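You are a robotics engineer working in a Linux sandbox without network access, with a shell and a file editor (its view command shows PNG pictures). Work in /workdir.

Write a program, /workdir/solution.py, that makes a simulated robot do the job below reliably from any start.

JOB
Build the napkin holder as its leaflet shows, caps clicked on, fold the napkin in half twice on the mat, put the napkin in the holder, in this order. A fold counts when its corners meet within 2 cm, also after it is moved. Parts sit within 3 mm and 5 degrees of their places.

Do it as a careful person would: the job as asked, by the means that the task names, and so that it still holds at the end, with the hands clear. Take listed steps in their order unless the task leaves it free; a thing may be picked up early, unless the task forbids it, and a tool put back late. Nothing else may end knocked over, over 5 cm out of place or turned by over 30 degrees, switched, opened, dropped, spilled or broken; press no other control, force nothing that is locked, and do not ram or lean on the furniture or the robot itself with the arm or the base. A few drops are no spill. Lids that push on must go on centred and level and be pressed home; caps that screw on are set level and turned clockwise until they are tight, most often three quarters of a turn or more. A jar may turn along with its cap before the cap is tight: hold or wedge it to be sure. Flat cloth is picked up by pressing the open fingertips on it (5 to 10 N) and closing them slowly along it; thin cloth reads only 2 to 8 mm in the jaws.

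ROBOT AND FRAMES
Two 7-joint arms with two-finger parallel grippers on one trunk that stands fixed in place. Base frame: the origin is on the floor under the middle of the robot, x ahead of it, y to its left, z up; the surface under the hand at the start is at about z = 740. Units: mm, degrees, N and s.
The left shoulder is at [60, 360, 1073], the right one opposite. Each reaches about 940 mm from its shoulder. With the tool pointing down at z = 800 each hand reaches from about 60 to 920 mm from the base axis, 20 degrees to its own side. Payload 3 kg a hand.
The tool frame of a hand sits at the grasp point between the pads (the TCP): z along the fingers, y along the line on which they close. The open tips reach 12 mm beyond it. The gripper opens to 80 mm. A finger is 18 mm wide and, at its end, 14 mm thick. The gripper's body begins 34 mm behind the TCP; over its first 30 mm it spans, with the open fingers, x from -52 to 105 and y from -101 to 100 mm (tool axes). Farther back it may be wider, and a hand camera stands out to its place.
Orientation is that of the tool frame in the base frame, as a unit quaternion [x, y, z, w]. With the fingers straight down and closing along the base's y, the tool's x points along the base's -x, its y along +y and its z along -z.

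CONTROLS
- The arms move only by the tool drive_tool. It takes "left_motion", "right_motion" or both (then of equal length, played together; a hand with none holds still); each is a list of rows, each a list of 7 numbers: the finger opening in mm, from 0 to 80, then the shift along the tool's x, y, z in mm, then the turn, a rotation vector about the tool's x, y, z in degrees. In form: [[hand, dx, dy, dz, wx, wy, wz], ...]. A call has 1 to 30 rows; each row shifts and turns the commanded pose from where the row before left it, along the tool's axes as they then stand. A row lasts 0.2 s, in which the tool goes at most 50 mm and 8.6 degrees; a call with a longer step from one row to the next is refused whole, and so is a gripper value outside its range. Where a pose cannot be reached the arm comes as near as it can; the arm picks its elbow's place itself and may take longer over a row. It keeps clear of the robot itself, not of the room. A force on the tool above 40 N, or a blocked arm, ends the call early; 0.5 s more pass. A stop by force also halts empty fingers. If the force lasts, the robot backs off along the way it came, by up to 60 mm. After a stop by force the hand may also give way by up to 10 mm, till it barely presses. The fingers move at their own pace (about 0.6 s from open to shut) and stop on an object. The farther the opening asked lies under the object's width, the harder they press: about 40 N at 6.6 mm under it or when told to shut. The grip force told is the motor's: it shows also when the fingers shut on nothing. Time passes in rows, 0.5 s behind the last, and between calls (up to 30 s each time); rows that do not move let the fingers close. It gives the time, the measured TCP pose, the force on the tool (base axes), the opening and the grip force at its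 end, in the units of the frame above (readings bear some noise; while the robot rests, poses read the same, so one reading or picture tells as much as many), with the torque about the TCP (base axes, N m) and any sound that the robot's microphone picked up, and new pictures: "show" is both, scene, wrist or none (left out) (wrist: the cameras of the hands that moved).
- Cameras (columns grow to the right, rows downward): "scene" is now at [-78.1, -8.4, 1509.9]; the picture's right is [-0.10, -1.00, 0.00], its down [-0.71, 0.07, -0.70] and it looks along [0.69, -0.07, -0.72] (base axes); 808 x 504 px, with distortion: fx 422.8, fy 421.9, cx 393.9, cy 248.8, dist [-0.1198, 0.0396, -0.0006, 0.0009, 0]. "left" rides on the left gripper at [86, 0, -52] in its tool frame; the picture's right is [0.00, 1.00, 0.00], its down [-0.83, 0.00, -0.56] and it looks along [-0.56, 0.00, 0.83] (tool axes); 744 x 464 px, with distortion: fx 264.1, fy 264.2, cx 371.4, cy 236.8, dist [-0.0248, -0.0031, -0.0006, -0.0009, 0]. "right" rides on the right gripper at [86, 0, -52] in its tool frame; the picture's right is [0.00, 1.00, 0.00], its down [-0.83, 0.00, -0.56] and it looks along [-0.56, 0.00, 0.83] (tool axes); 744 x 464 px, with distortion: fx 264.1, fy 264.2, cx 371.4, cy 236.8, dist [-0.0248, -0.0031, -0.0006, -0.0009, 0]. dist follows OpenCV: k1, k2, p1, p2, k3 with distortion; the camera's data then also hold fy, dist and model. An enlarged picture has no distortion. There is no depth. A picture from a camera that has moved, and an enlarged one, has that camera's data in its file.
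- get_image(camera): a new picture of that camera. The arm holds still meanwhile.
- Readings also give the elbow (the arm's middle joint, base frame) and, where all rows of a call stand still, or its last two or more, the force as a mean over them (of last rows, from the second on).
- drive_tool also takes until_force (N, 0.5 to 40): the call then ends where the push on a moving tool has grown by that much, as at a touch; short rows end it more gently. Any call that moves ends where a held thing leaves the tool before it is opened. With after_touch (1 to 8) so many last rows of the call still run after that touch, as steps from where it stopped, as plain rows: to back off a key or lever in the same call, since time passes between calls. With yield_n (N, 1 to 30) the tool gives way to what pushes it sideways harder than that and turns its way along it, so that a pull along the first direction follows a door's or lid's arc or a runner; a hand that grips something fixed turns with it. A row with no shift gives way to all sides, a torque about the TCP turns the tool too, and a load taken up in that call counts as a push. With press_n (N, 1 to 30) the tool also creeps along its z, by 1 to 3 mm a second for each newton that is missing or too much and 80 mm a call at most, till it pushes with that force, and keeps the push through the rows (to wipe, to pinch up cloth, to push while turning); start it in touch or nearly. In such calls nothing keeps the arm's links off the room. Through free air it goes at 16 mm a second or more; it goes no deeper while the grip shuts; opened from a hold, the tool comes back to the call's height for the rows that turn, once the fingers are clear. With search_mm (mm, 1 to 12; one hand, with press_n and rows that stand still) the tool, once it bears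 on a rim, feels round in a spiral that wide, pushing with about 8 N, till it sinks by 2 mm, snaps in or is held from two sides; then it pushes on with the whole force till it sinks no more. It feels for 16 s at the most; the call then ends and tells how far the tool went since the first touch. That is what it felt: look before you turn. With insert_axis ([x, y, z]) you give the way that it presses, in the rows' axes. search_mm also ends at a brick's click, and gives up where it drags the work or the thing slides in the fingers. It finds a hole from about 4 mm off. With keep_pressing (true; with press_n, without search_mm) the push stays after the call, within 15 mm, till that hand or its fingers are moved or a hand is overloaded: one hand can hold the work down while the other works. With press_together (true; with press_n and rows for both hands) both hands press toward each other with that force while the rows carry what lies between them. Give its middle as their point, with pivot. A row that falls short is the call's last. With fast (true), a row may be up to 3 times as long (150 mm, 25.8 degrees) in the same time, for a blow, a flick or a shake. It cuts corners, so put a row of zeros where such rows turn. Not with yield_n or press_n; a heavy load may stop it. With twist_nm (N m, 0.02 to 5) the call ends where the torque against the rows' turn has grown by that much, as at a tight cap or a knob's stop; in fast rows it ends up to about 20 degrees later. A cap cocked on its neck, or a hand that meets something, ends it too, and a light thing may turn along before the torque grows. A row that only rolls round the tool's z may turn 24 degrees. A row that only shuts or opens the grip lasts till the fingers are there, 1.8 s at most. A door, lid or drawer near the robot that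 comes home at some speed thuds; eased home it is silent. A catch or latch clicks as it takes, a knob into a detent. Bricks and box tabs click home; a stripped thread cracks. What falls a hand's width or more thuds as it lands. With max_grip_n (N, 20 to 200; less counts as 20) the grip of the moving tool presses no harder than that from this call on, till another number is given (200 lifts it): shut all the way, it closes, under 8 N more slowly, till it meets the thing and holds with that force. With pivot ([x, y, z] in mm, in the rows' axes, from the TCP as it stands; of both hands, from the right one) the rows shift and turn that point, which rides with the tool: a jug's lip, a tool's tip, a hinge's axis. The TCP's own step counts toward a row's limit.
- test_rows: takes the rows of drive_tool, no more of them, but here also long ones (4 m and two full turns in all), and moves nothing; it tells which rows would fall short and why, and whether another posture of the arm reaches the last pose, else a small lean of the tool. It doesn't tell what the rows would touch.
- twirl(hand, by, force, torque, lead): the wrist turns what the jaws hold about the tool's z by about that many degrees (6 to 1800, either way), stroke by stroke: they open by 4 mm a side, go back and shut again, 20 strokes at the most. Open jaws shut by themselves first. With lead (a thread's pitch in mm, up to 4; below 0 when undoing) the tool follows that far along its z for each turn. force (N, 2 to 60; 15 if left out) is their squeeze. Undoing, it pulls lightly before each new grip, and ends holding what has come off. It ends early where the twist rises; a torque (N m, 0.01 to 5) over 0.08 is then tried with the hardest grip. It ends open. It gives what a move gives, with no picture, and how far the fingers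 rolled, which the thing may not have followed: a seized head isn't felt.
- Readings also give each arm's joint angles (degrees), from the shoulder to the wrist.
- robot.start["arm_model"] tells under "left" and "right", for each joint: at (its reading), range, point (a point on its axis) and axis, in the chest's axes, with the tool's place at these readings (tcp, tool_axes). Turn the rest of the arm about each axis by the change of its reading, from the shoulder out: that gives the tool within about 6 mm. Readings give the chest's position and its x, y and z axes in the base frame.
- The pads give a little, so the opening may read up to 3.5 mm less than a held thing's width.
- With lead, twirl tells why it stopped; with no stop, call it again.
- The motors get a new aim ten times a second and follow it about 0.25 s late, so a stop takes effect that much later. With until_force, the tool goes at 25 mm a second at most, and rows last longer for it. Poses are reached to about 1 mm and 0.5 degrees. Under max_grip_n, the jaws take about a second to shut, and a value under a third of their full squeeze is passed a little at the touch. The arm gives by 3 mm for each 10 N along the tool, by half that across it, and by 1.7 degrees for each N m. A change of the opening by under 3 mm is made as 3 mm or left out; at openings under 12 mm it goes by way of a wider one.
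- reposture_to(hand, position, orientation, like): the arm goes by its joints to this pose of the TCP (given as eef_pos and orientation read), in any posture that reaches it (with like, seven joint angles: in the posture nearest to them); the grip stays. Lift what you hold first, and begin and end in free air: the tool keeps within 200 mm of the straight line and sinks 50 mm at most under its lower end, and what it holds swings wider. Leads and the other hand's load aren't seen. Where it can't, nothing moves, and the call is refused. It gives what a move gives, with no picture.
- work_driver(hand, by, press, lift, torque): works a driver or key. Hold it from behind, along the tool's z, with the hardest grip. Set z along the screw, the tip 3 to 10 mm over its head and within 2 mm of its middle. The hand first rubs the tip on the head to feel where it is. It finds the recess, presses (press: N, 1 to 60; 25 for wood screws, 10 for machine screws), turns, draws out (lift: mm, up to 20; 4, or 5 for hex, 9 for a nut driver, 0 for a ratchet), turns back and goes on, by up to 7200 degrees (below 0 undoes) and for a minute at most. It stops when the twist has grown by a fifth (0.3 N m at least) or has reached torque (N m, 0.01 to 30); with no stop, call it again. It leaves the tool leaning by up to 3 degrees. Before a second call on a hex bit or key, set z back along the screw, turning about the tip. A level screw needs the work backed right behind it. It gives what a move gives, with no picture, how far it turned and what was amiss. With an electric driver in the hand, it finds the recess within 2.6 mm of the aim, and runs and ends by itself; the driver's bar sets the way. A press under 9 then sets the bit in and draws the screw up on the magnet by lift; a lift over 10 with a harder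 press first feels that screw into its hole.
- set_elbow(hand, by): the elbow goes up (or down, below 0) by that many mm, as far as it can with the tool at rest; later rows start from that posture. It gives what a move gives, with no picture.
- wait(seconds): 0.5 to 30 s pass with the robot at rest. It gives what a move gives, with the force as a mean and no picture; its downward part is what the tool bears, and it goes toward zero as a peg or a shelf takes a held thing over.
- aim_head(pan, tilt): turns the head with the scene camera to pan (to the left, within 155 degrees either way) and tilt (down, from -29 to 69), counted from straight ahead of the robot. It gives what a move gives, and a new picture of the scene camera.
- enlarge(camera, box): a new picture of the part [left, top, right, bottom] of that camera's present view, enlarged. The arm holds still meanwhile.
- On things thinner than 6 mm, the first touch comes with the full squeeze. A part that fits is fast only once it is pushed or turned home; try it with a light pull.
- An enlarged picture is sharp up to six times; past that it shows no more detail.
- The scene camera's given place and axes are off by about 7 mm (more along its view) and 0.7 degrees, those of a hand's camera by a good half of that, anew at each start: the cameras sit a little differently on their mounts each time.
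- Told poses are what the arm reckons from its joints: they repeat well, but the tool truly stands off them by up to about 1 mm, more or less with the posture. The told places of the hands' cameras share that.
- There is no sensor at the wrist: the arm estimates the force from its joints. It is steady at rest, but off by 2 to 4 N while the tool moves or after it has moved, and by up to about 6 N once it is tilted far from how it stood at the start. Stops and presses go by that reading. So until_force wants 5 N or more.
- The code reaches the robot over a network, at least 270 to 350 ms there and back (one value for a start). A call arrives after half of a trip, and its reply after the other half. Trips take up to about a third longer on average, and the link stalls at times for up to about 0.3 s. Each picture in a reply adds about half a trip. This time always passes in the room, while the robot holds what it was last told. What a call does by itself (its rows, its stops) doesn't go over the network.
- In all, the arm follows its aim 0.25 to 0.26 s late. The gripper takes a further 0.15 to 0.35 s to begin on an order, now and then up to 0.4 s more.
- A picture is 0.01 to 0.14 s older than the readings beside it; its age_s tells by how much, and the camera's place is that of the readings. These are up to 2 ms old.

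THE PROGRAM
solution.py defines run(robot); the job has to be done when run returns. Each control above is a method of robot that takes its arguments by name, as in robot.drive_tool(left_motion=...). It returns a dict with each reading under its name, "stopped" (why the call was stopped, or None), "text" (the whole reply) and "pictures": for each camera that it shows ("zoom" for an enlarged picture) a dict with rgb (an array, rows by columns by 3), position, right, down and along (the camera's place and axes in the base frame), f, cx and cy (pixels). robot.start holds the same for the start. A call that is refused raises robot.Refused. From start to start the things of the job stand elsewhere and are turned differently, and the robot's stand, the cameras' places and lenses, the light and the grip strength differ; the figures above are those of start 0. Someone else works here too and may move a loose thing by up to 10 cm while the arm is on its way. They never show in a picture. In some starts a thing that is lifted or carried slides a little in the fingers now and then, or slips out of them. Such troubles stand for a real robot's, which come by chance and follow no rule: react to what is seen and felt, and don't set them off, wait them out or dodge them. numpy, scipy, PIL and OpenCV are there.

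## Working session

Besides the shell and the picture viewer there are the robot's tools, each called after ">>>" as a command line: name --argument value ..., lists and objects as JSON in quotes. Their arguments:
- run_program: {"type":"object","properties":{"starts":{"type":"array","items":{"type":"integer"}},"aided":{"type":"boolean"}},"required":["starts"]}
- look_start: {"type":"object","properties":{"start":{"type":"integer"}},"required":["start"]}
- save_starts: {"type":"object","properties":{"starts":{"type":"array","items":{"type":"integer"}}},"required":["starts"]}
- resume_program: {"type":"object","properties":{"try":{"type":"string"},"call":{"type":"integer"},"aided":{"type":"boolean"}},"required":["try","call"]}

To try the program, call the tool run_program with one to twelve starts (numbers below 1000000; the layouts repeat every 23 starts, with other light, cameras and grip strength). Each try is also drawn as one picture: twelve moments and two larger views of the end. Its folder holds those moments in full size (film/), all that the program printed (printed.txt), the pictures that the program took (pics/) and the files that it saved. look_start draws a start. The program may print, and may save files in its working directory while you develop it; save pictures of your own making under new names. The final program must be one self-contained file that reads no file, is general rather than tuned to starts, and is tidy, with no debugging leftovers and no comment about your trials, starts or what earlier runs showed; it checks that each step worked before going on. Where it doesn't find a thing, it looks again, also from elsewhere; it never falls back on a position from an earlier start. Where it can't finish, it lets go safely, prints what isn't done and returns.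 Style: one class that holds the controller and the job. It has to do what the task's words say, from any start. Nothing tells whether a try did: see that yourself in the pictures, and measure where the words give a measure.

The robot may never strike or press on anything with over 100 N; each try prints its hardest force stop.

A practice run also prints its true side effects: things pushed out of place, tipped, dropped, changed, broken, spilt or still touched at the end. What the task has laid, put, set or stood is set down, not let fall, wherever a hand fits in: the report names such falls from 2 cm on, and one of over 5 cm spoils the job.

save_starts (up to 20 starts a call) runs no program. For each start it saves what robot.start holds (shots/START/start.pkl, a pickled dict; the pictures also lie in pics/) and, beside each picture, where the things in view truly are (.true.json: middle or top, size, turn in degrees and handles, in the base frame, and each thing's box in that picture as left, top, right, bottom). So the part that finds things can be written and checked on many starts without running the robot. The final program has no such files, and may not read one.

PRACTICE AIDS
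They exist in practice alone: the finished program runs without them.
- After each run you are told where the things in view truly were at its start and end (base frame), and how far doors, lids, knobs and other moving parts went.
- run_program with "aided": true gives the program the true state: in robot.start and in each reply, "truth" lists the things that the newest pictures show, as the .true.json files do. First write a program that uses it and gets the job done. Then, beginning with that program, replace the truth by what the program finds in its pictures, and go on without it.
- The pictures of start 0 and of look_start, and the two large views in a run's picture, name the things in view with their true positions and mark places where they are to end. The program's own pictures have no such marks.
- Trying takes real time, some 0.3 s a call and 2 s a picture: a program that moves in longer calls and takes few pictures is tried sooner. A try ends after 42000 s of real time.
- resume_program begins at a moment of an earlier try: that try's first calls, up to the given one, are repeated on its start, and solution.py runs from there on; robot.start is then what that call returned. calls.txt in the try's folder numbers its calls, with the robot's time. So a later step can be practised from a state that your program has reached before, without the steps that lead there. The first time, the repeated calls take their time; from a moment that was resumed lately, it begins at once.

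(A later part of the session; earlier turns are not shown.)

```bash
cd /workdir; cat src/28_arm.py src/30_job.py
```

```text
# ---------------------------------------------------------------- the arms

def shoulder(hand):
    return vec(60, 360 * SIDE[hand], 1073)


def stretch(hand, pose):
    """The distance from the shoulder to the wrist joint with the tool at this pose."""
    fingers = pose[:3, 2]
    back = shoulder(hand) - pose[:3, 3] + 207 * fingers
    return norm(back - 88 * unit(back - (back @ fingers) * fingers))


def twist(hand, pose):
    """How far the wrist's last joint is from the middle of its range at this pose."""
    return wrap(SIDE[hand] * (yaw_and_lean(pose)[0] - bearing(pose[:3, 3] - shoulder(hand))) + 45)


def strain(hand, pose):
    """A cost that grows as the arm nears its limits."""
    length, turned = stretch(hand, pose), abs(twist(hand, pose))
    if length > MOST_STRETCH or turned > MOST_TWIST:
        return np.inf
    return (max(0, length - 660, 320 - length) / 12) ** 2 + (max(0, turned - 100) / 20) ** 2 + length / 500


def within_reach(hand, pose):
    """The pose, drawn in toward the shoulder as far as needed."""
    while stretch(hand, pose) > MOST_STRETCH - 15:
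        pose = shifted(pose, 5 * unit(at(shoulder(hand) - pose[:3, 3], 0)))
    return pose


def leaning(hand, point, yaw):
    """The tool at this point and yaw, leaning no more than the arm needs to reach it."""
    toward = bearing(point - shoulder(hand))
    return next((pose for pose in (tool(point, yaw, lean, toward) for lean in range(45))
                 if stretch(hand, pose) < MOST_STRETCH - 8), tool(point, yaw, 45, toward))


def way_point(hand, pose):
    """A pose as seven numbers that can be blended: position, yaw within the wrist's range, lean."""
    yaw = bearing(pose[:3, 3] - shoulder(hand)) + SIDE[hand] * (twist(hand, pose) - 45)
    return np.r_[pose[:3, 3], yaw, yaw_and_lean(pose)[1]]


def motion_rows(points, openings):
    """The rows of drive_tool that lead through these way points."""
    poses = [frame(p[:3], turn(p[4:]) @ spin(p[3]) @ DOWN) for p in points]
    steps = [inverse(a) @ b for a, b in zip(poses, poses[1:])]
    return [np.r_[opening, step[:3, 3], rotvec_of(step[:3, :3])].tolist() for opening, step in zip(openings, steps)]


def misfit(one, other):
    """Distance and angle between two poses."""
    step = inverse(one) @ other
    return norm(step[:3, 3]), norm(rotvec_of(step[:3, :3]))


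def surface_points(boxes):
    points = [np.zeros((0, 3))]
    for middle, half in boxes:
        axes = [np.linspace(-h, h, 2 + int(h / 4)) for h in half]
        grid = np.stack(np.meshgrid(*axes), -1).reshape(-1, 3)
        points.append(apply(middle, grid[(np.abs(grid) > half - 1e-6).any(1)]))
    return np.concatenate(points)


@functools.lru_cache(maxsize=None)
def room_around_hand(opening):
    """The distance to the hand on a 4 mm grid in the tool's frame, and where that grid begins."""
    grid = np.stack(np.mgrid[-80:133:4, -128:129:4, -260:41:4], -1)
    return distance_to_boxes(hand_boxes(opening), grid.reshape(-1, 3)).reshape(grid.shape[:3]), grid[0, 0, 0]


def crowding(pose, opening, obstacles):
    """A cost that grows as the hand at this pose nears the obstacles."""
    distances, origin = room_around_hand(opening)
    room = ndimage.map_coordinates(distances, ((apply(inverse(pose), obstacles) - origin) / 4).T, order=1, cval=99).min(initial=99)
    return np.inf if room < 2 else (max(0, 14 - room) / 3) ** 2


def cheapest(options, extra_cost, enough=12):
    """Of (cost, option) pairs, the one that costs least with its extra cost. That is only worked out
    where it can matter, and only till there are enough workable options."""
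    best = (np.inf, None)
    for cost, option in sorted(options, key=lambda pair: pair[0]):
        if cost >= best[0] or not enough:
            break
        cost += extra_cost(option)
        enough -= cost < np.inf
        best = min(best, (cost, option), key=lambda pair: pair[0])
    return best


def hand_pair(grip, half, height, ahead=0.0):
    """The tools on either side of a frame on the table, with their cameras outward. One that leans stands higher."""
    poses = {}
    for hand in HANDS:
        pose = leaning(hand, apply(grip, (ahead, SIDE[hand] * half, height)), yaw_of(grip) - 90 * SIDE[hand])
        poses[hand] = shifted(pose, (0, 0, 0.4 * norm(yaw_and_lean(pose)[1]) * (height < 50)))
    return poses


def pair_distance(grip, half, ahead=0.0):
    """How far from its shoulder the farther hand of such a pair is."""
    return max(norm((apply(grip, (ahead, SIDE[hand] * half, 0)) - shoulder(hand))[:2]) for hand in HANDS)


def arms_cost(poses):
    """A cost that grows as the wrists and forearms, taken as discs seen from above, near each other."""
    along, inward, radii = vec((0, 0, 50), (-88, 0, 55), (-88, 85, 45), (-200, 70, 40), (-300, 0, 60)).T
    discs = []
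    for hand, pose in poses.items():
        flange = at(pose[:3, 3] - 207 * pose[:3, 2], 0)
        forearm = frame(flange, spin(bearing(flange - shoulder(hand)) - SIDE[hand] * 20))
        discs.append(apply(forearm, np.c_[along, -SIDE[hand] * inward, 0 * along]))
    room = (norm(discs[0][:, None] - discs[1]) - radii[:, None] - radii).min()
    return np.inf if room < 0 else (max(0, 30 - room) / 8) ** 2


def pair_cost(poses, opening, obstacles):
    return arms_cost(poses) + sum(crowding(pose, opening, obstacles) + strain(hand, pose) / 10 + (norm(yaw_and_lean(pose)[1]) / 12) ** 2
                                  for hand, pose in poses.items())


def path_cost(release, way, path, half, obstacles):
    """The cost of the worst station as a pair of hands lays the napkin down and opens."""
    return max(pair_cost(hand_pair(release, half, height, way * ahead), 4 if ahead > 0 else 12, obstacles) for ahead, height in path)


def cloth_outline(release, way, half, far=SPAN[1]):
    """About where the napkin lies once it is released."""
    corners = ((SPAN[0], -1), (far, -1), (far, 1), (SPAN[0], 1))
    return apply(release, [(way * ahead, way * side * (half + HOLDING[1]), 0) for ahead, side in corners])


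# ---------------------------------------------------------------- the job

class Trouble(Exception):
    """A step didn't work."""


class Misfit(Trouble):
    """A part is still held, but doesn't sit in the fingers as it should or doesn't go in."""


class NapkinJob:
    def __init__(self, robot):
        self.robot = robot
        self.reading = dict(robot.start)
        self.grip = dict.fromkeys(HANDS, 80.0)
        self.mount = {}
        self.cast = dict.fromkeys(HANDS + ('scene',), np.zeros(2))
        self.holder = self.leaflet = self.rack = self.fallen_cap = self.mat = self.napkin = None
        self.seated, self.capped, self.clicked = set(), set(), set()
        self.loose_panels, self.loose_caps, self.doubts = [], [], []
        self.held, self.snaps = {}, 0
        self.folds, self.tidy_folds, self.misses, self.stowed = 0, 0, 0, False
        self.crease = self.open_side = np.zeros(3)

    # ------------------------------------------------------------ moving

    def call(self, control, **arguments):
        reply = getattr(self.robot, control)(**arguments)
        self.reading.update(reply)
        self.snaps += 'snap' in str(reply.get('heard'))
        return reply

    def pose(self, hand):
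        return frame(self.reading[hand + '_eef_pos'], Rotation.from_quat(self.reading[hand + '_orientation']).as_matrix())

    def width(self, hand):
        return self.reading[hand + '_width']

    def drive(self, ways, step=40.0, opening=None, **options):
        """Moves the hands in step with each other through their lists of poses, and the jaws to `opening` meanwhile."""
        points = {hand: [way_point(hand, self.pose(hand))] for hand in ways}
        count = 0
        for goals in zip(*ways.values()):
            legs = {hand: way_point(hand, goal) - points[hand][-1] for hand, goal in zip(ways, goals)}
            rows = 1 + int(max(max(norm(leg[:3]) / step, (abs(leg[3]) + norm(leg[4:])) / 8) for leg in legs.values()))
            for hand, leg in legs.items():
                points[hand] += [points[hand][-1] + leg * k / rows for k in range(1, rows + 1)]
            count += rows
        openings = {hand: np.linspace(self.grip[hand], self.grip[hand] if opening is None else opening, count + 1)[1:] for hand in ways}
        self.grip.update({hand: float(openings[hand][-1]) for hand in ways})
        for first in range(0, count, 30):
            motions = {hand + '_motion': motion_rows(points[hand][first:first + 31], openings[hand][first:]) for hand in ways}
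            reply = self.call('drive_tool', **motions, **options)
            if reply['stopped']:
                break
        return reply

    def move(self, ways, step=40.0, tolerance=4.0, **options):
        """Like drive, but the hands have to get there. Cloth that settles in the jaws doesn't stop them."""
        for _ in range(3):
            stopped = self.drive(ways, step, **options)['stopped']
            if stopped and (self.held or 'left the tool' not in stopped):
                raise Trouble(f'a move was stopped: {stopped}')
            misfits = np.max([[misfit(self.pose(hand), goal) for goal in way] for hand, way in ways.items()], axis=0)
            ways = {hand: way[misfits[:, 0].argmin() if stopped else -1:] for hand, way in ways.items()}
            if misfits[-1].max() < tolerance:
                return
        if np.any(misfits[-1] > (tolerance + 4, tolerance + 2)):
            raise Trouble('a hand fell short of its goal')

    def travel(self, goals, **options):
        """Takes the hands up, across and down to their goals."""
        ways = {}
        for hand, goal in goals.items():
            start = self.pose(hand)
            low = TRAVEL if norm(start[:2, 3] - goal[:2, 3]) > 30 or misfit(start, goal)[1] > 10 else 0
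            ways[hand] = [raised(start, max(start[2, 3], low)), raised(goal, max(goal[2, 3], low)), goal]
        self.move(ways, **options)

    def hold_still(self, hands, rows=1, **options):
        return self.call('drive_tool', **{hand + '_motion': [[self.grip[hand]] + [0] * 6] * rows for hand in hands}, **options)

    def set_grip(self, hands, opening):
        self.grip.update(dict.fromkeys(hands, float(opening)))
        self.hold_still(hands, 2)

    def rise(self, hands, z=HOVER):
        """Draws the hands straight up, slowly at first."""
        low = [hand for hand in hands if self.pose(hand)[2, 3] < z - 5]
        if low:
            self.move({hand: [raised(self.pose(hand), z)] for hand in low}, step=15)

    def swing_elbow(self, hand, swing):
        """Gives the arm a posture with the upper arm turned outward by about this angle; the tool ends where it is."""
        angles, pose = self.reading[hand + '_joint angles'], self.pose(hand)
        if angles[1] < 0 or not -20 < angles[2] - swing < 40:
            inward = -SIDE[hand] * bearing(pose[:3, 3] - shoulder(hand))
            like = (inward - 0.7 * swing, 35, swing, angles[3], -0.6 * swing, angles[5], twist(hand, pose) - 45 + 0.4 * swing)
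            with contextlib.suppress(self.robot.Refused):
                self.call('reposture_to', hand=hand, position=self.reading[hand + '_eef_pos'],
                          orientation=self.reading[hand + '_orientation'], like=[float(angle) for angle in like])

    def park(self, *hands):
        rests = {hand: tool((480, 700 * SIDE[hand], 1020), 0) for hand in hands}
        away = {hand: rest for hand, rest in rests.items() if misfit(self.pose(hand), rest)[0] > 20}
        if away:
            self.travel(away)
        for hand in away:
            self.swing_elbow(hand, 15)

    def make_room_for(self, hand):
        self.park(*(other for other in HANDS if other != hand))

    # ------------------------------------------------------------ looking

    def look(self, camera):
        picture = self.call('get_image', camera=camera)['pictures'][camera]
        tint = tints(picture['rgb'])
        self.cast[camera] = colour_cast(tint, self.cast[camera])
        tint[..., :2] -= self.cast[camera]
        view = dict(picture, tint=tint, smooth=cv2.GaussianBlur(np.float32(picture['rgb']), (0, 0), 0.6),
                    camera=nudged(camera_pose(picture), self.mount.get(camera, np.zeros(6))),
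                    covered=np.zeros(tint.shape[:2], np.float32))
        if camera == 'scene':
            return view
        view.update(tool=self.pose(camera), opening=self.width(camera))
        view = masked(view, moved_boxes(view['tool'], grown(hand_boxes(0)[6:7], 4)))
        view['body'] = view['covered']
        return masked(view, moved_boxes(view['tool'], grown(finger_boxes(view['opening']), 4)))

    def views(self, hand, point, yaw=0.0, heights=(930, 1060)):
        """Views of a place from above, then from higher up and from either side."""
        self.make_room_for(hand)
        for aside, z in [(0, z) for z in heights] + [(130, heights[-1]), (-130, heights[-1])]:
            place = at(point, z) + spin(yaw) @ (0.3 * (865 - z), aside, 0)
            self.travel({hand: within_reach(hand, tool(place, yaw))})
            yield self.look(hand)

    def overviews(self):
        """Views of the table from the head, with the hands out of the way."""
        self.park(*HANDS)
        for pan, tilt in ((0, 47), (-22, 50), (22, 50), (0, 60)):
            self.call('aim_head', pan=pan, tilt=tilt)
            yield self.look('scene')

    def track_holder(self, view, spans=(8, 8, 2, 0.4)):
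        """The holder's pose in this view if it is about where it was, else None."""
        pose, support = track(view, holder_outline(self.seated, self.capped), self.holder, spans, tilt=0.3)
        if support < 0.72:
            return None
        self.holder = levelled(pose, TABLE)
        return frame(pose[:3, 3], self.holder[:3, :3])

    def spot_holder(self, view):
        """Takes the holder's rough place from a view that shows it anywhere."""
        rough = find_holder(view)
        if rough is not None:
            before = 0 if self.holder is None else yaw_of(self.holder)
            self.holder = frame(rough[:3, 3], spin(before + wrap(yaw_of(rough) - before, 90)))
        return rough is not None

    def follow_holder(self, view):
        """Whether this view shows the holder, where it was or elsewhere. Its place is then taken from the view."""
        before = self.holder
        if self.track_holder(view, (8, 8, 2, 2)) is not None:
            return True
        if self.spot_holder(view) and self.track_holder(view, (20, 20, 2, 4)) is not None:
            return True
        self.holder = before
        return False

    def holder_has_moved(self, view):
        """Whether this view shows the holder elsewhere. Only then is its place taken from the view."""
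        before = self.holder
        if self.follow_holder(view) and np.greater(misfit(before, self.holder), (7, 3)).any():
            return True
        self.holder = before
        return False

    def measure_holder(self, hand):
        """Looks at the holder from above; the first time, this also calibrates the hand's camera."""
        self.make_room_for(hand)
        for attempt in range(5):
            if self.holder is None or attempt in (2, 4):
                if not any(self.spot_holder(view) for view in self.overviews()):
                    break
            yaw = wrap(yaw_of(self.holder), 90)
            view = next(self.views(hand, self.holder[:3, 3], yaw, heights=(930 if attempt != 1 else 1000,)))
            if hand in self.mount and self.follow_holder(view):
                return view
            if self.spot_holder(view) and hand not in self.mount:
                mount, pose, support = calibrate(view, self.holder, holder_outline(self.seated, self.capped))
                if support > 0.75 and norm(pose[:2, 3] - view['tool'][:2, 3]) < 180:
                    self.mount[hand], self.holder = mount, levelled(pose, TABLE)
                    return dict(view, camera=nudged(view['camera'], mount))
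        raise Trouble("the holder isn't found")

    def built_boxes(self):
        """The holder with what is on it so far."""
        parts = [panel_box(slot_frame(side)) for side in self.seated] + [cap_box(cap_frame(k)) for k in self.capped]
        return moved_boxes(self.holder, holder_boxes() + parts)

    def leaflet_boxes(self):
        if self.leaflet is None:
            return []
        return [box(self.leaflet @ frame((-3, 0, 0), turn((0, 27, 0))), (0, 1), (-500, 400), (0, 200))]

    def obstacles(self, but=None, above=TABLE):
        """Points on everything over this height that the hands have to keep clear of."""
        boxes = self.built_boxes() + self.leaflet_boxes()
        boxes += [panel_box(pose) for _, pose in self.loose_panels if pose is not but]
        boxes += [cap_box(pose) for pose in self.loose_caps if pose is not but]
        points = surface_points(boxes)
        return points[points[:, 2] > above + 1]

    def ground(self, place):
        """The point on the table or on the holder's floor at this place."""
        return at(place, TABLE + FLOOR * (np.abs(apply(inverse(self.holder), place)[:2]).max() < BASE_HALF))

    def survey(self):
        """Finds the holder, which way its grain runs, and the leaflet that stands behind it."""
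        for hand in HANDS:
            view = self.measure_holder(hand)
        if not grain_runs_along_x(view, self.holder):
            self.holder = self.holder @ frame((0, 0, 0), spin(90))
        self.see_caps()

    def see_panels(self, view):
        """Lists the panels that stand in the rack, as this view shows them."""
        view = masked(view, grown(self.built_boxes(), 3) + self.leaflet_boxes())
        found = []
        for colour in ('blue', 'white'):
            for rough in find_panels(view, colour, view['tool'][:2, 3], 260)[:5]:
                pose, support = track(view, panel_outline(), rough, (8, 3, 1, 2))
                doubted = any(norm(pose[:2, 3] - place[:2]) < 12 for place in self.doubts)
                if support > 0.85 and panel_colour(view, pose) == colour and not doubted:
                    found.append((colour, levelled(pose, TABLE + RACK_FLOOR)))
        self.loose_panels = found

    def panels_in_rack(self, colour, wanted):
        """Looks till it sees so many panels of this colour in the rack, and for the rack too if need be."""
        for attempt in range(2):
            if self.rack is None or attempt:
                near = self.holder[:2, 3] - (0, 200)
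                spotted = (find_panels(masked(view, grown(self.built_boxes(), 25)), colour, near, (250, 300))
                           for view in self.overviews())
                self.rack = next((poses[0][:3, 3] for poses in spotted if poses), at(near, TABLE))
            for view in self.views('right', self.rack, heights=(910, 1000)):
                self.see_panels(view)
                panels = [pose for name, pose in self.loose_panels if name == colour]
                if len(panels) >= wanted:
                    self.rack = np.mean([pose[:3, 3] for _, pose in self.loose_panels], axis=0)
                    return panels
        return panels

    def search(self):
        """For each of several places near the holder: the place, and views of it from all round."""
        for shift in ((0, -60, 0), (0, -260, 0), (-170, -100, 0), (0, 140, 0), (170, -100, 0)):
            place = self.holder[:3, 3] + shift
            yaws = bearing(place - shoulder('right')) + vec(-70, 45, 160)
            yield place, [next(self.views('right', place, yaw, heights=(1030,))) for yaw in yaws]

    def find_stray(self, colour):
        """The pose of a panel that is neither in the rack nor in its slots."""
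        known = grown(self.built_boxes()[1:] + [panel_box(pose) for _, pose in self.loose_panels], 2)
        panels = (find_fallen_panel([masked(view, known) for view in views], colour, place) for place, views in self.search())
        return next((panel for panel in panels if panel is not None), None)

    def caps_in(self, view, middle, half, fallen=False):
        """The caps that stand on the table or on the holder's floor in this part of a view,
        and if asked those that lie on their side."""
        view = masked(view, grown(self.built_boxes()[1:], 1))
        guesses = [(cap_outline, np.eye(4), 0, 0)] + [(lying_cap_outline, ON_ITS_SIDE, yaw, 15) for yaw in range(0, 360 * fallen, 30)]
        found = []
        for rough in find_caps(view, middle, half):
            fits = []
            for outline, posture, yaw, span in guesses:
                pose, support = track(view, outline, frame(self.ground(rough), spin(yaw)), (6, 6, 0.3, span))
                fits.append((support - 0.05 * bool(span), levelled(pose, self.ground(pose[:3, 3])[2]) @ posture))
            support, pose = max(fits, key=lambda pair: pair[0])
            if all(norm(rough[:2] - place[:2]) > 15 for place in self.doubts):
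                found.append((support + stands_out_white(view, pose), pose))
        return distinct([pose for score, pose in sorted(found, key=lambda pair: -pair[0]) if score > 1.62], 15)

    def see_caps(self):
        """Lists the loose caps, and notes where the leaflet stands."""
        middle, wanted = self.holder[:3, 3] + (130, 0, 0), 4 - len(self.capped)
        self.loose_caps = []
        for view in self.views('right', middle, heights=(950, 1040)):
            leaflet = find_leaflet(view, middle)
            self.leaflet = self.leaflet if leaflet is None else leaflet
            self.loose_caps = distinct(self.loose_caps + self.caps_in(view, middle[:2] - (50, 0), (280, 400)), 15)[:wanted]
            if len(self.loose_caps) == wanted and self.leaflet is not None:
                break
        if not self.loose_caps:
            caps = (cap for place, views in self.search() for view in views for cap in self.caps_in(view, place[:2], 240, fallen=True))
            self.loose_caps = [frame(self.ground(apply(cap, (0, 0, CAP_HIGH / 2)))) for cap in itertools.islice(caps, 1)]

    # ------------------------------------------------------------ handling parts

    def pick(self, hand, part, locate, grasp, opening, widths):
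        """Takes the part that stands at this pose. `locate(view, pose)` gives its pose in a close view,
        `grasp` is the tool's pose on the part, and `widths` what the jaws should then read."""
        self.make_room_for(hand)
        self.grip[hand] = float(opening)
        for _ in range(4):
            self.travel({hand: raised(part @ grasp, HOVER)})
            part = locate(self.look(hand), part)
            if misfit(self.pose(hand), raised(part @ grasp, HOVER))[0] < 6:
                break
        else:
            raise Trouble("the part doesn't stay where it is")
        goal = part @ grasp
        self.move({hand: [raised(goal, 822)]}, step=10, tolerance=1.5)
        self.move({hand: [goal]}, step=10, tolerance=1.5, until_force=9)
        self.take(hand, part, widths)
        self.rise([hand], 850)

    def take(self, hand, part, widths):
        """Shuts the jaws on the part at this pose, which should read between these widths."""
        opening, held = self.grip[hand], inverse(self.pose(hand)) @ part
        self.set_grip([hand], 0)
        if not widths[0] < self.width(hand) < widths[1]:
            self.set_grip([hand], opening)
            raise Trouble('the jaws missed the part')
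        self.held[hand] = held

    def set_down(self, hand):
        """Lowers the held part till it bears on the middle of the holder's floor, askew to the walls. Returns its pose."""
        self.rise([hand], TRAVEL)
        grasp = inverse(self.held[hand])
        stances = [frame((0, 0, FLOOR), spin(side + skew)) @ grasp for side in range(0, 360, 90) for skew in (-25, 25)]
        stance = min(stances, key=lambda pose: strain(hand, self.holder @ pose) + misfit(self.pose(hand), self.holder @ pose)[1] / 100)
        for _ in range(3):
            goal = self.holder @ stance
            self.travel({hand: shifted(goal, (0, 0, 100))})
            if self.track_holder(self.look(hand), (8, 8, 2, 2)) is None:
                self.measure_holder(hand)
            if misfit(goal, self.holder @ stance)[0] < 10:
                break
        self.move({hand: [shifted(goal, (0, 0, 45))]}, step=15)
        self.drive({hand: [shifted(goal, (0, 0, -8))]}, step=3, until_force=10)
        return goal @ self.held[hand]

    def line_up(self, hand, shape, above, locate_held):
        """Brings the held part to the pose `above` on the holder, by pictures that show both.
        Returns the holder's pose as the last picture shows it."""
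        hover = 30
        for _ in range(10):
            self.travel({hand: shifted(self.holder @ above, (0, 0, hover)) @ inverse(self.held[hand])}, step=40 if hover else 12)
            view = self.look(hand)
            self.held[hand] = inverse(view['tool']) @ locate_held(view, view['tool'] @ self.held[hand])
            view = masked(view, grown([shape(view['tool'] @ self.held[hand])], 1))
            holder = self.track_holder(view) if hover else self.track_holder(view, (2.5, 2.5, 1, 0.2))
            if holder is None:
                self.rise([hand], TRAVEL)
                self.measure_holder(hand)
                hover = 30
            elif hover:
                hover = 0
            else:
                return holder
        raise Misfit("the part can't be lined up with the holder")

    def settle(self, hand, goal, tolerance):
        """Corrects the tool till it stands this close to the goal, sideways."""
        for _ in range(6):
            if norm(self.pose(hand)[:2, 3] - goal[:2, 3]) < tolerance:
                break
            self.drive({hand: [goal]}, step=10)

    def loosen(self, hand, opening):
        """Takes the load off the tool, then opens the jaws."""
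        for _ in range(4):
            push = self.reading[hand + '_contact_force'][2]
            if push < 5:
                break
            self.drive({hand: [shifted(self.pose(hand), (0, 0, 0.3 * push))]}, step=2)
        self.set_grip([hand], opening)
        del self.held[hand]

    def let_go(self, hand):
        self.loosen(hand, self.width(hand) + 14)
        self.rise([hand], 850)

    def free_hands(self):
        """Sets down whatever the hands still hold, and lifts them clear."""
        for hand in list(self.held):
            try:
                if self.width(hand) > 3:
                    self.set_down(hand)
                    self.let_go(hand)
            except Trouble as trouble:
                print(trouble)
        self.held.clear()
        holding = list(filter(self.holds_cloth, HANDS))
        if holding:
            self.drive({hand: [raised(self.pose(hand), TABLE + 24)] for hand in holding}, step=12, until_force=10)
            self.set_grip(holding, 36)
        self.rise(HANDS, TRAVEL)

    def persist(self, step, done, tries):
        """Repeats a step till it is done."""
        for attempt in range(tries + 1):
            try:
                if done():
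                    return
                if attempt < tries:
                    step()
            except (Trouble, self.robot.Refused) as trouble:
                print(trouble)
                self.free_hands()
        raise Trouble('a step failed again and again')
```

```bash
cd /workdir; cat src/32_build.py
```

```text
    # ------------------------------------------------------------ building the holder

    def plan_panel(self, panels, sides):
        """The hand, panel, grasp and seat that leave the most room."""
        options = []
        for panel in panels:
            obstacles = self.obstacles(but=panel, above=panel[2, 3])
            for hand, lean in itertools.product(HANDS, (0, 12, -12)):
                grasp = tool((-19, 0, 32), 0, lean)

                def cost(pose):
                    effort = strain(hand, pose @ grasp)
                    return effort + crowding(pose @ grasp, 16, obstacles) / 10 if effort < np.inf else effort
                source = min((panel @ end for end in ENDS), key=cost)
                side, seat = min(((side, slot_frame(side) @ end) for side in sides for end in ENDS),
                                 key=lambda pair: cost(self.holder @ pair[1]))
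                total = cost(source) + cost(self.holder @ seat) + abs(lean) / 2
                options.append((total, hand, source, grasp, side, seat))
        total, *best = min(options, key=lambda option: option[0])
        if total == np.inf:
            raise Trouble('no panel can be brought to its slots')
        return best

    def slot_in(self, hand, seat):
        """Rolls the panel so that one bottom edge leads, slides that edge into both slots, rights the panel and
        lowers it. The loose holder gives way to the panel and so lines up with it."""
        inward = np.sign(apply(inverse(self.holder @ seat), shoulder(hand))[1])
        edge = frame((0, inward * PANEL_THICK / 2, 0))

        def entering(along, aside, depth, roll):
            lead = frame((along, inward * aside, POST_TOP - FLOOR - depth), turn((-inward * roll, 0, 0)))
            return seat @ lead @ inverse(edge)

        def locate_held(view, pose):
            pose, support = track(dict(view, covered=view['body']), panel_outline(whole=True), pose, (1.2, 0.8, 1, 0.4), tilt=0.4)
            if support < 0.55:
                raise Misfit('the panel has shifted in the fingers')
            return pose

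        above = entering(0, 0.8, -9, 15)
        holder = self.line_up(hand, panel_box, above, locate_held)
        grasp = inverse(self.held[hand])
        self.settle(hand, holder @ above @ grasp, 0.7)
        stages = [(0, 0.8, -2, 15), (0, 0.8, 2.2, 15), (3, 0.8, 2.6, 15), (3, 0.8, 2.6, 15), (-3, 0.8, 3, 15), (-3, 0.8, 3, 15),
                  (-1.5, 3, 3.6, 15), (-1.5, 5, 4.2, 15), (-1.5, 5, 4.5, 10), (-1.5, 4.5, 7, 4), (-1.5, 4.5, 12, 0)]
        self.move({hand: [holder @ entering(*stage) @ grasp for stage in stages]}, step=1.5, tolerance=10)
        home = (holder @ seat @ grasp)[2, 3]
        self.drive({hand: [raised(self.pose(hand), home - 1.5)]}, step=4, until_force=10)
        if self.pose(hand)[2, 3] > home + 2:
            raise Misfit("the panel doesn't go into its slots")

    def regrip_panel(self, hand, grasp):
        """Stands the held panel on the holder's floor, which levels it, and takes it anew."""
        self.held[hand] = inverse(grasp)
        panel = self.set_down(hand)
        self.loosen(hand, 14)
        self.move({hand: [panel @ grasp]}, step=3)
        view = self.look(hand)
        panel, support = track(dict(view, covered=view['body']), panel_outline(whole=True), panel, (10, 2, 0.5, 1))
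        panel = levelled(panel, TABLE + FLOOR)
        if support > 0.55:
            self.move({hand: [panel @ grasp]}, step=3, tolerance=1.5)
        self.take(hand, panel, (3, 8))
        self.rise([hand], 850)

    def plan_stray(self, panel):
        """The hand, the panel's pose and the grasp with which to take a fallen panel:
        by its faces if it still stands on edge, else by its long edges near one end."""
        obstacles, options = self.obstacles(above=apply(panel, [(-PANEL_HALF, 0, 0), (PANEL_HALF, 0, 0)])[:, 2].min()), []
        grasps = [(0, 18, tool((-x, 0, 32), 0)) for x in (19, 50, -20)]
        grasps += [(5, 54, tool((x, face * 9.5, PANEL_HIGH / 2), 180, 90, -90 * face)) for x in (80, 60, 40) for face in (1, -1)]
        for hand, end, (effort, opening, grasp) in itertools.product(HANDS, ENDS, grasps):
            pose = panel @ end @ grasp
            lean = norm(yaw_and_lean(pose)[1])
            if lean < 50:
                effort += (lean / 20) ** 2 + strain(hand, pose) + crowding(pose, opening, obstacles) / 3
                options.append((effort, hand, panel @ end, grasp, opening))
        effort, *best = min(options, key=lambda option: option[0], default=(np.inf,))
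        if effort == np.inf:
            raise Trouble("the hands can't get at the fallen panel")
        return best

    def hand_over(self, giver, taker):
        """Passes a panel that one hand holds by its long edges to the other hand, which takes it by its faces."""
        given = inverse(self.held[giver])
        grasp = tool((given[0, 3] - 100, 0, 32), 0)
        stances = [frame((x, 0, 930), spin(yaw) @ turn((45 * np.sign(given[1, 3]), 0, 0))) for x in (480, 540) for yaw in range(0, 360, 20)]
        panel = min((pose for pose in stances if SIDE[giver] * (pose @ given)[1, 2] < -0.6),
                    key=lambda pose: strain(giver, pose @ given) + strain(taker, pose @ grasp))
        self.grip[taker] = 36.0
        self.travel({giver: panel @ given}, step=25)
        self.travel({taker: panel @ grasp @ frame((0, 0, -170))})
        self.move({taker: [panel @ grasp @ frame((0, 0, -40))]}, step=20)
        self.move({taker: [panel @ grasp]}, step=8, until_force=12)
        self.take(taker, panel, (3, 8))
        self.set_grip([giver], 60)
        del self.held[giver]
        self.move({giver: [self.pose(giver) @ frame((0, 0, -170))]}, step=15)
        self.park(giver)

    def stand_up(self, panel):
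        """Takes a fallen panel and stands it on the holder's floor, unless it stands already. Returns its pose."""
        ground = self.ground(panel[:3, 3])
        if panel[2, 2] > 0.996 and abs(panel[2, 3] - ground[2]) < 5:
            return levelled(panel, ground[2])
        hand, panel, grasp, opening = self.plan_stray(panel)
        flat, goal = opening > PANEL_HIGH, panel @ grasp
        self.make_room_for(hand)
        self.grip[hand] = float(opening)
        self.travel({hand: goal @ frame((0, 0, -70))})
        self.move({hand: [goal @ frame((0, 0, -20))]}, step=10, tolerance=2)
        self.drive({hand: [goal @ frame((0, 0, 3 * flat))]}, step=2, until_force=7)
        self.take(hand, panel, (35, 42) if flat else (3, 8))
        self.rise([hand], TRAVEL)
        if flat:
            giver, hand = sorted(HANDS, key=lambda other: other != hand)
            self.hand_over(giver, hand)
        panel = self.set_down(hand)
        self.let_go(hand)
        return panel

    def fit_panel(self, colour, sides):
        def locate(view, pose):
            found, support = track(view, panel_outline(), pose, (6, 4, 0.5, 1.5))
            if support < 0.8 or panel_colour(view, found) != colour:
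                self.doubts.append(pose[:3, 3])
                raise Trouble(f"the {colour} panel isn't where it was")
            return levelled(found, pose[2, 3])

        self.measure_holder('right')
        panels = self.panels_in_rack(colour, len(sides))
        stray = self.find_stray(colour) if len(panels) < len(sides) else None
        if stray is not None:
            panels = [self.stand_up(stray)]
        if not panels:
            self.doubts.clear()
            raise Trouble(f'no {colour} panel is found')
        hand, source, grasp, side, seat = self.plan_panel(panels, sides)
        self.pick(hand, source, locate, grasp, 18, (3, 8))
        for attempt in itertools.count():
            try:
                self.slot_in(hand, seat)
                break
            except Misfit:
                if attempt == 3:
                    raise
                self.regrip_panel(hand, grasp)
        self.let_go(hand)
        self.seated.add(side)
        self.loose_panels, self.doubts = [], []

    def plan_cap(self):
        """The hand, cap, grasp, corner and seat to go on with. Caps that are hard to get at go first, and so do the
        near posts. The seat is None if the cap has to go by way of the holder's floor, for another hand or grasp."""
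        styles = list(itertools.product(HANDS, (0, 12, -12, 18, -18, 24, -24), (0, 3)))

        def ways_at(place, obstacles):
            ways, obstacles = {}, obstacles[norm(obstacles - place) < 260]
            for hand, lean, higher in styles:
                grasp = tool((0, 0, 14.3 + abs(lean) / 9 + higher), 0, lean)
                poses = (frame(place, spin(yaw)) for yaw in range(-180, 180, 10))
                efforts = [(strain(hand, pose @ grasp) + abs(twist(hand, pose @ grasp) - 45) / 200, pose) for pose in poses]
                cost, pose = cheapest(efforts, lambda pose: crowding(pose @ grasp, 34, obstacles), enough=36)
                if pose is not None:
                    ways[hand, lean, higher] = (cost + abs(lean) / 8 + higher / 2, pose, grasp)
            return ways

        picks = [ways_at(cap[:3, 3], self.obstacles(but=cap, above=cap[2, 3])) for cap in self.loose_caps]
        options = []
        for corner in set(range(4)) - self.capped:
            post = (self.holder @ cap_frame(corner))[:3, 3]
            for placing, (effort, seat, _) in ways_at(post, self.obstacles(above=TABLE + PEG_TOP)).items():
                for ways in filter(None, picks):
                    hardness = min(20, *(way[0] for way in ways.values()))
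                    options += [(cost + effort + 80 * (taking != placing) + 0.03 * post[0] - 1.5 * hardness,
                                 taking[0], source, grasp, corner, inverse(self.holder) @ seat if taking == placing else None)
                                for taking, (cost, source, grasp) in ways.items()]
        if not options:
            raise Trouble('no cap can be brought to a post')
        return min(options, key=lambda option: option[0])[1:]

    def locate_cap(self, view, pose):
        """The cap's pose in a close view, which also tells whether it has fallen over."""
        middle = apply(pose, (0, 0, CAP_HIGH / 2))
        caps = self.caps_in(view, middle[:2], 30, fallen=True)
        if not caps:
            self.doubts.append(middle)
            raise Trouble("the cap isn't where it was")
        cap = min(caps, key=lambda cap: norm(cap[:3, 3] - pose[:3, 3]))
        if cap[:3, 2] @ pose[:3, 2] < 0.9:
            self.fallen_cap = cap if cap[2, 2] < 0.5 else None
            raise Trouble("the cap isn't turned as it seemed to be")
        return cap if cap[2, 2] < 0.5 else frame(cap[:3, 3], pose[:3, :3])

    def stand_cap_up(self):
        """Takes the fallen cap with the fingers leaning toward its open end, leans them the other way and sets it down
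        in front of the holder, where it tips onto its rim. They can lean farther where that lifts the camera."""
        cap, self.fallen_cap = self.fallen_cap, None
        lying, options = cap @ inverse(ON_ITS_SIDE), []
        self.loose_caps = [other for other in self.loose_caps if norm(other[:2, 3] - lying[:2, 3]) > 15]
        obstacles = self.obstacles(above=lying[2, 3])
        for hand, (yaw, most, back) in itertools.product(HANDS, ((0, 44, 28), (180, 28, 44))):
            for lean in range(most, -30, -8):
                pose = lying @ tool((-4.5, 0, CAP_RADIUS), yaw, lean, 180) @ frame((0, 0, -3.5 - abs(lean) / 8))
                options.append((strain(hand, pose) + crowding(pose, 34, obstacles) + ((90 - lean - back) / 12) ** 2, hand, pose, yaw, back))
        cost, hand, pose, yaw, back = min(options, key=lambda option: option[0])
        if cost == np.inf:
            raise Trouble("the hands can't get at the fallen cap")
        self.pick(hand, cap, self.locate_cap, inverse(cap) @ pose, 34, (17, 24))
        place, obstacles = vec(max(self.holder[0, 3] - 215, TABLE_FRONT + 45), self.holder[1, 3], TABLE + 18), self.obstacles()
        goal = min((tool(place, yaw + toward, back, toward) for toward in range(0, 360, 20)),
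                   key=lambda pose: strain(hand, pose) + crowding(pose, 36, obstacles))
        self.travel({hand: shifted(goal, (0, 0, 25))})
        self.drive({hand: [shifted(goal, (0, 0, -6))]}, step=3, until_force=8)
        self.let_go(hand)

    def fit_cap(self):
        if self.fallen_cap is not None:
            return self.stand_cap_up()
        self.measure_holder('right')
        self.see_caps()
        if not self.loose_caps:
            self.doubts.clear()
        hand, source, grasp, corner, seat = self.plan_cap()
        self.pick(hand, source, self.locate_cap, grasp, 34, (17, 24))
        self.held[hand][1, 3] = 0
        if seat is None:
            return self.free_hands()
        snaps = self.snaps
        self.set_on_peg(hand, seat)
        self.let_go(hand)
        self.capped.add(corner)
        if self.snaps > snaps:
            self.clicked.add(corner)

    def set_on_peg(self, hand, seat):
        """Lowers the held cap over the peg with a light push. If it bears on the peg's top, it feels round in a spiral."""
        def locate_held(view, pose):
            found, _ = track(dict(view, covered=view['body']), cap_outline, pose, (12, 0.8, 0.5, 0))
            seen, expected = (project(view, apply(cap, (0, 0, CAP_HIGH / 2))) for cap in (found, pose))
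            if norm(seen - expected) > 8:
                raise Misfit('the cap has shifted in the fingers')
            return pose

        above, grasp = seat @ frame((0, 0, 13)), inverse(self.held[hand])
        for _ in range(3):
            holder = self.line_up(hand, cap_box, above, locate_held)
            self.settle(hand, holder @ above @ grasp, 0.7)
            home = (holder @ seat @ grasp)[2, 3]
            for radius in (2.5, 4.5, None):
                self.drive({hand: [raised(self.pose(hand), home - 1.5)]}, step=1.5, until_force=7)
                touch = self.pose(hand)
                if touch[2, 3] < home + 3.5:
                    return
                if radius:
                    turns = np.arange(0, radius, 0.09)
                    self.drive({hand: [shifted(touch, heading(400 * t) * t - (0, 0, 1.8)) for t in turns]}, step=5)
            self.rise([hand], 850)
        raise Misfit("the cap doesn't go over its peg")

    def click_on(self):
        """Presses on the top of a cap that sits on its peg, with the shut fingertips, till it clicks."""
        corner, snaps = min(self.capped - self.clicked), self.snaps
        hand = min(HANDS, key=lambda hand: norm((self.holder @ cap_frame(corner))[:3, 3] - shoulder(hand)) + 60 * SIDE[hand])
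        self.make_room_for(hand)
        self.grip[hand] = 0.0
        for force in (27, 35, 37):
            top = apply(self.holder @ cap_frame(corner), (0, 0, CAP_HIGH))
            obstacles = self.obstacles(above=top[2])
            poses = (leaning(hand, top, yaw) @ frame((0, 0, -12)) for yaw in range(-180, 180, 30))
            touching = min(poses, key=lambda pose: norm(yaw_and_lean(pose)[1]) + strain(hand, pose) + crowding(pose, 0, obstacles))
            self.travel({hand: shifted(touching, (0, 0, 30))})
            view = self.look(hand)
            if self.track_holder(view) is None or norm(apply(self.holder @ cap_frame(corner), (0, 0, CAP_HIGH)) - top) > 5:
                self.measure_holder(hand)
                continue
            cap, support = track(view, cap_outline, self.holder @ cap_frame(corner), (2.5, 2.5, 2, 0))
            if support + stands_out_white(view, cap) < 1.1:
                self.capped.remove(corner)
                raise Trouble("the cap isn't on its peg")
            touching = shifted(touching, apply(self.holder @ cap_frame(corner), (0, 0, CAP_HIGH)) - top)
            push = unit(touching[:3, 2] + (0, 0, -1))
            self.move({hand: [shifted(touching, (0, 0, 8))]}, step=8, tolerance=1.5)
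            self.drive({hand: [touching, shifted(touching, push * (0.5 * force + 1))]}, step=1.2, until_force=force)
            self.rise([hand], 850)
            if self.snaps > snaps:
                return self.clicked.add(corner)
        raise Trouble("the cap doesn't click on")

    def build(self):
        for colour, sides in (('blue', {1, 3}), ('white', {0, 2})):
            self.persist(lambda: self.fit_panel(colour, sides - self.seated), lambda: sides <= self.seated, 12)
        self.persist(lambda: self.click_on() if self.capped - self.clicked else self.fit_cap(), lambda: len(self.clicked) == 4, 24)
```

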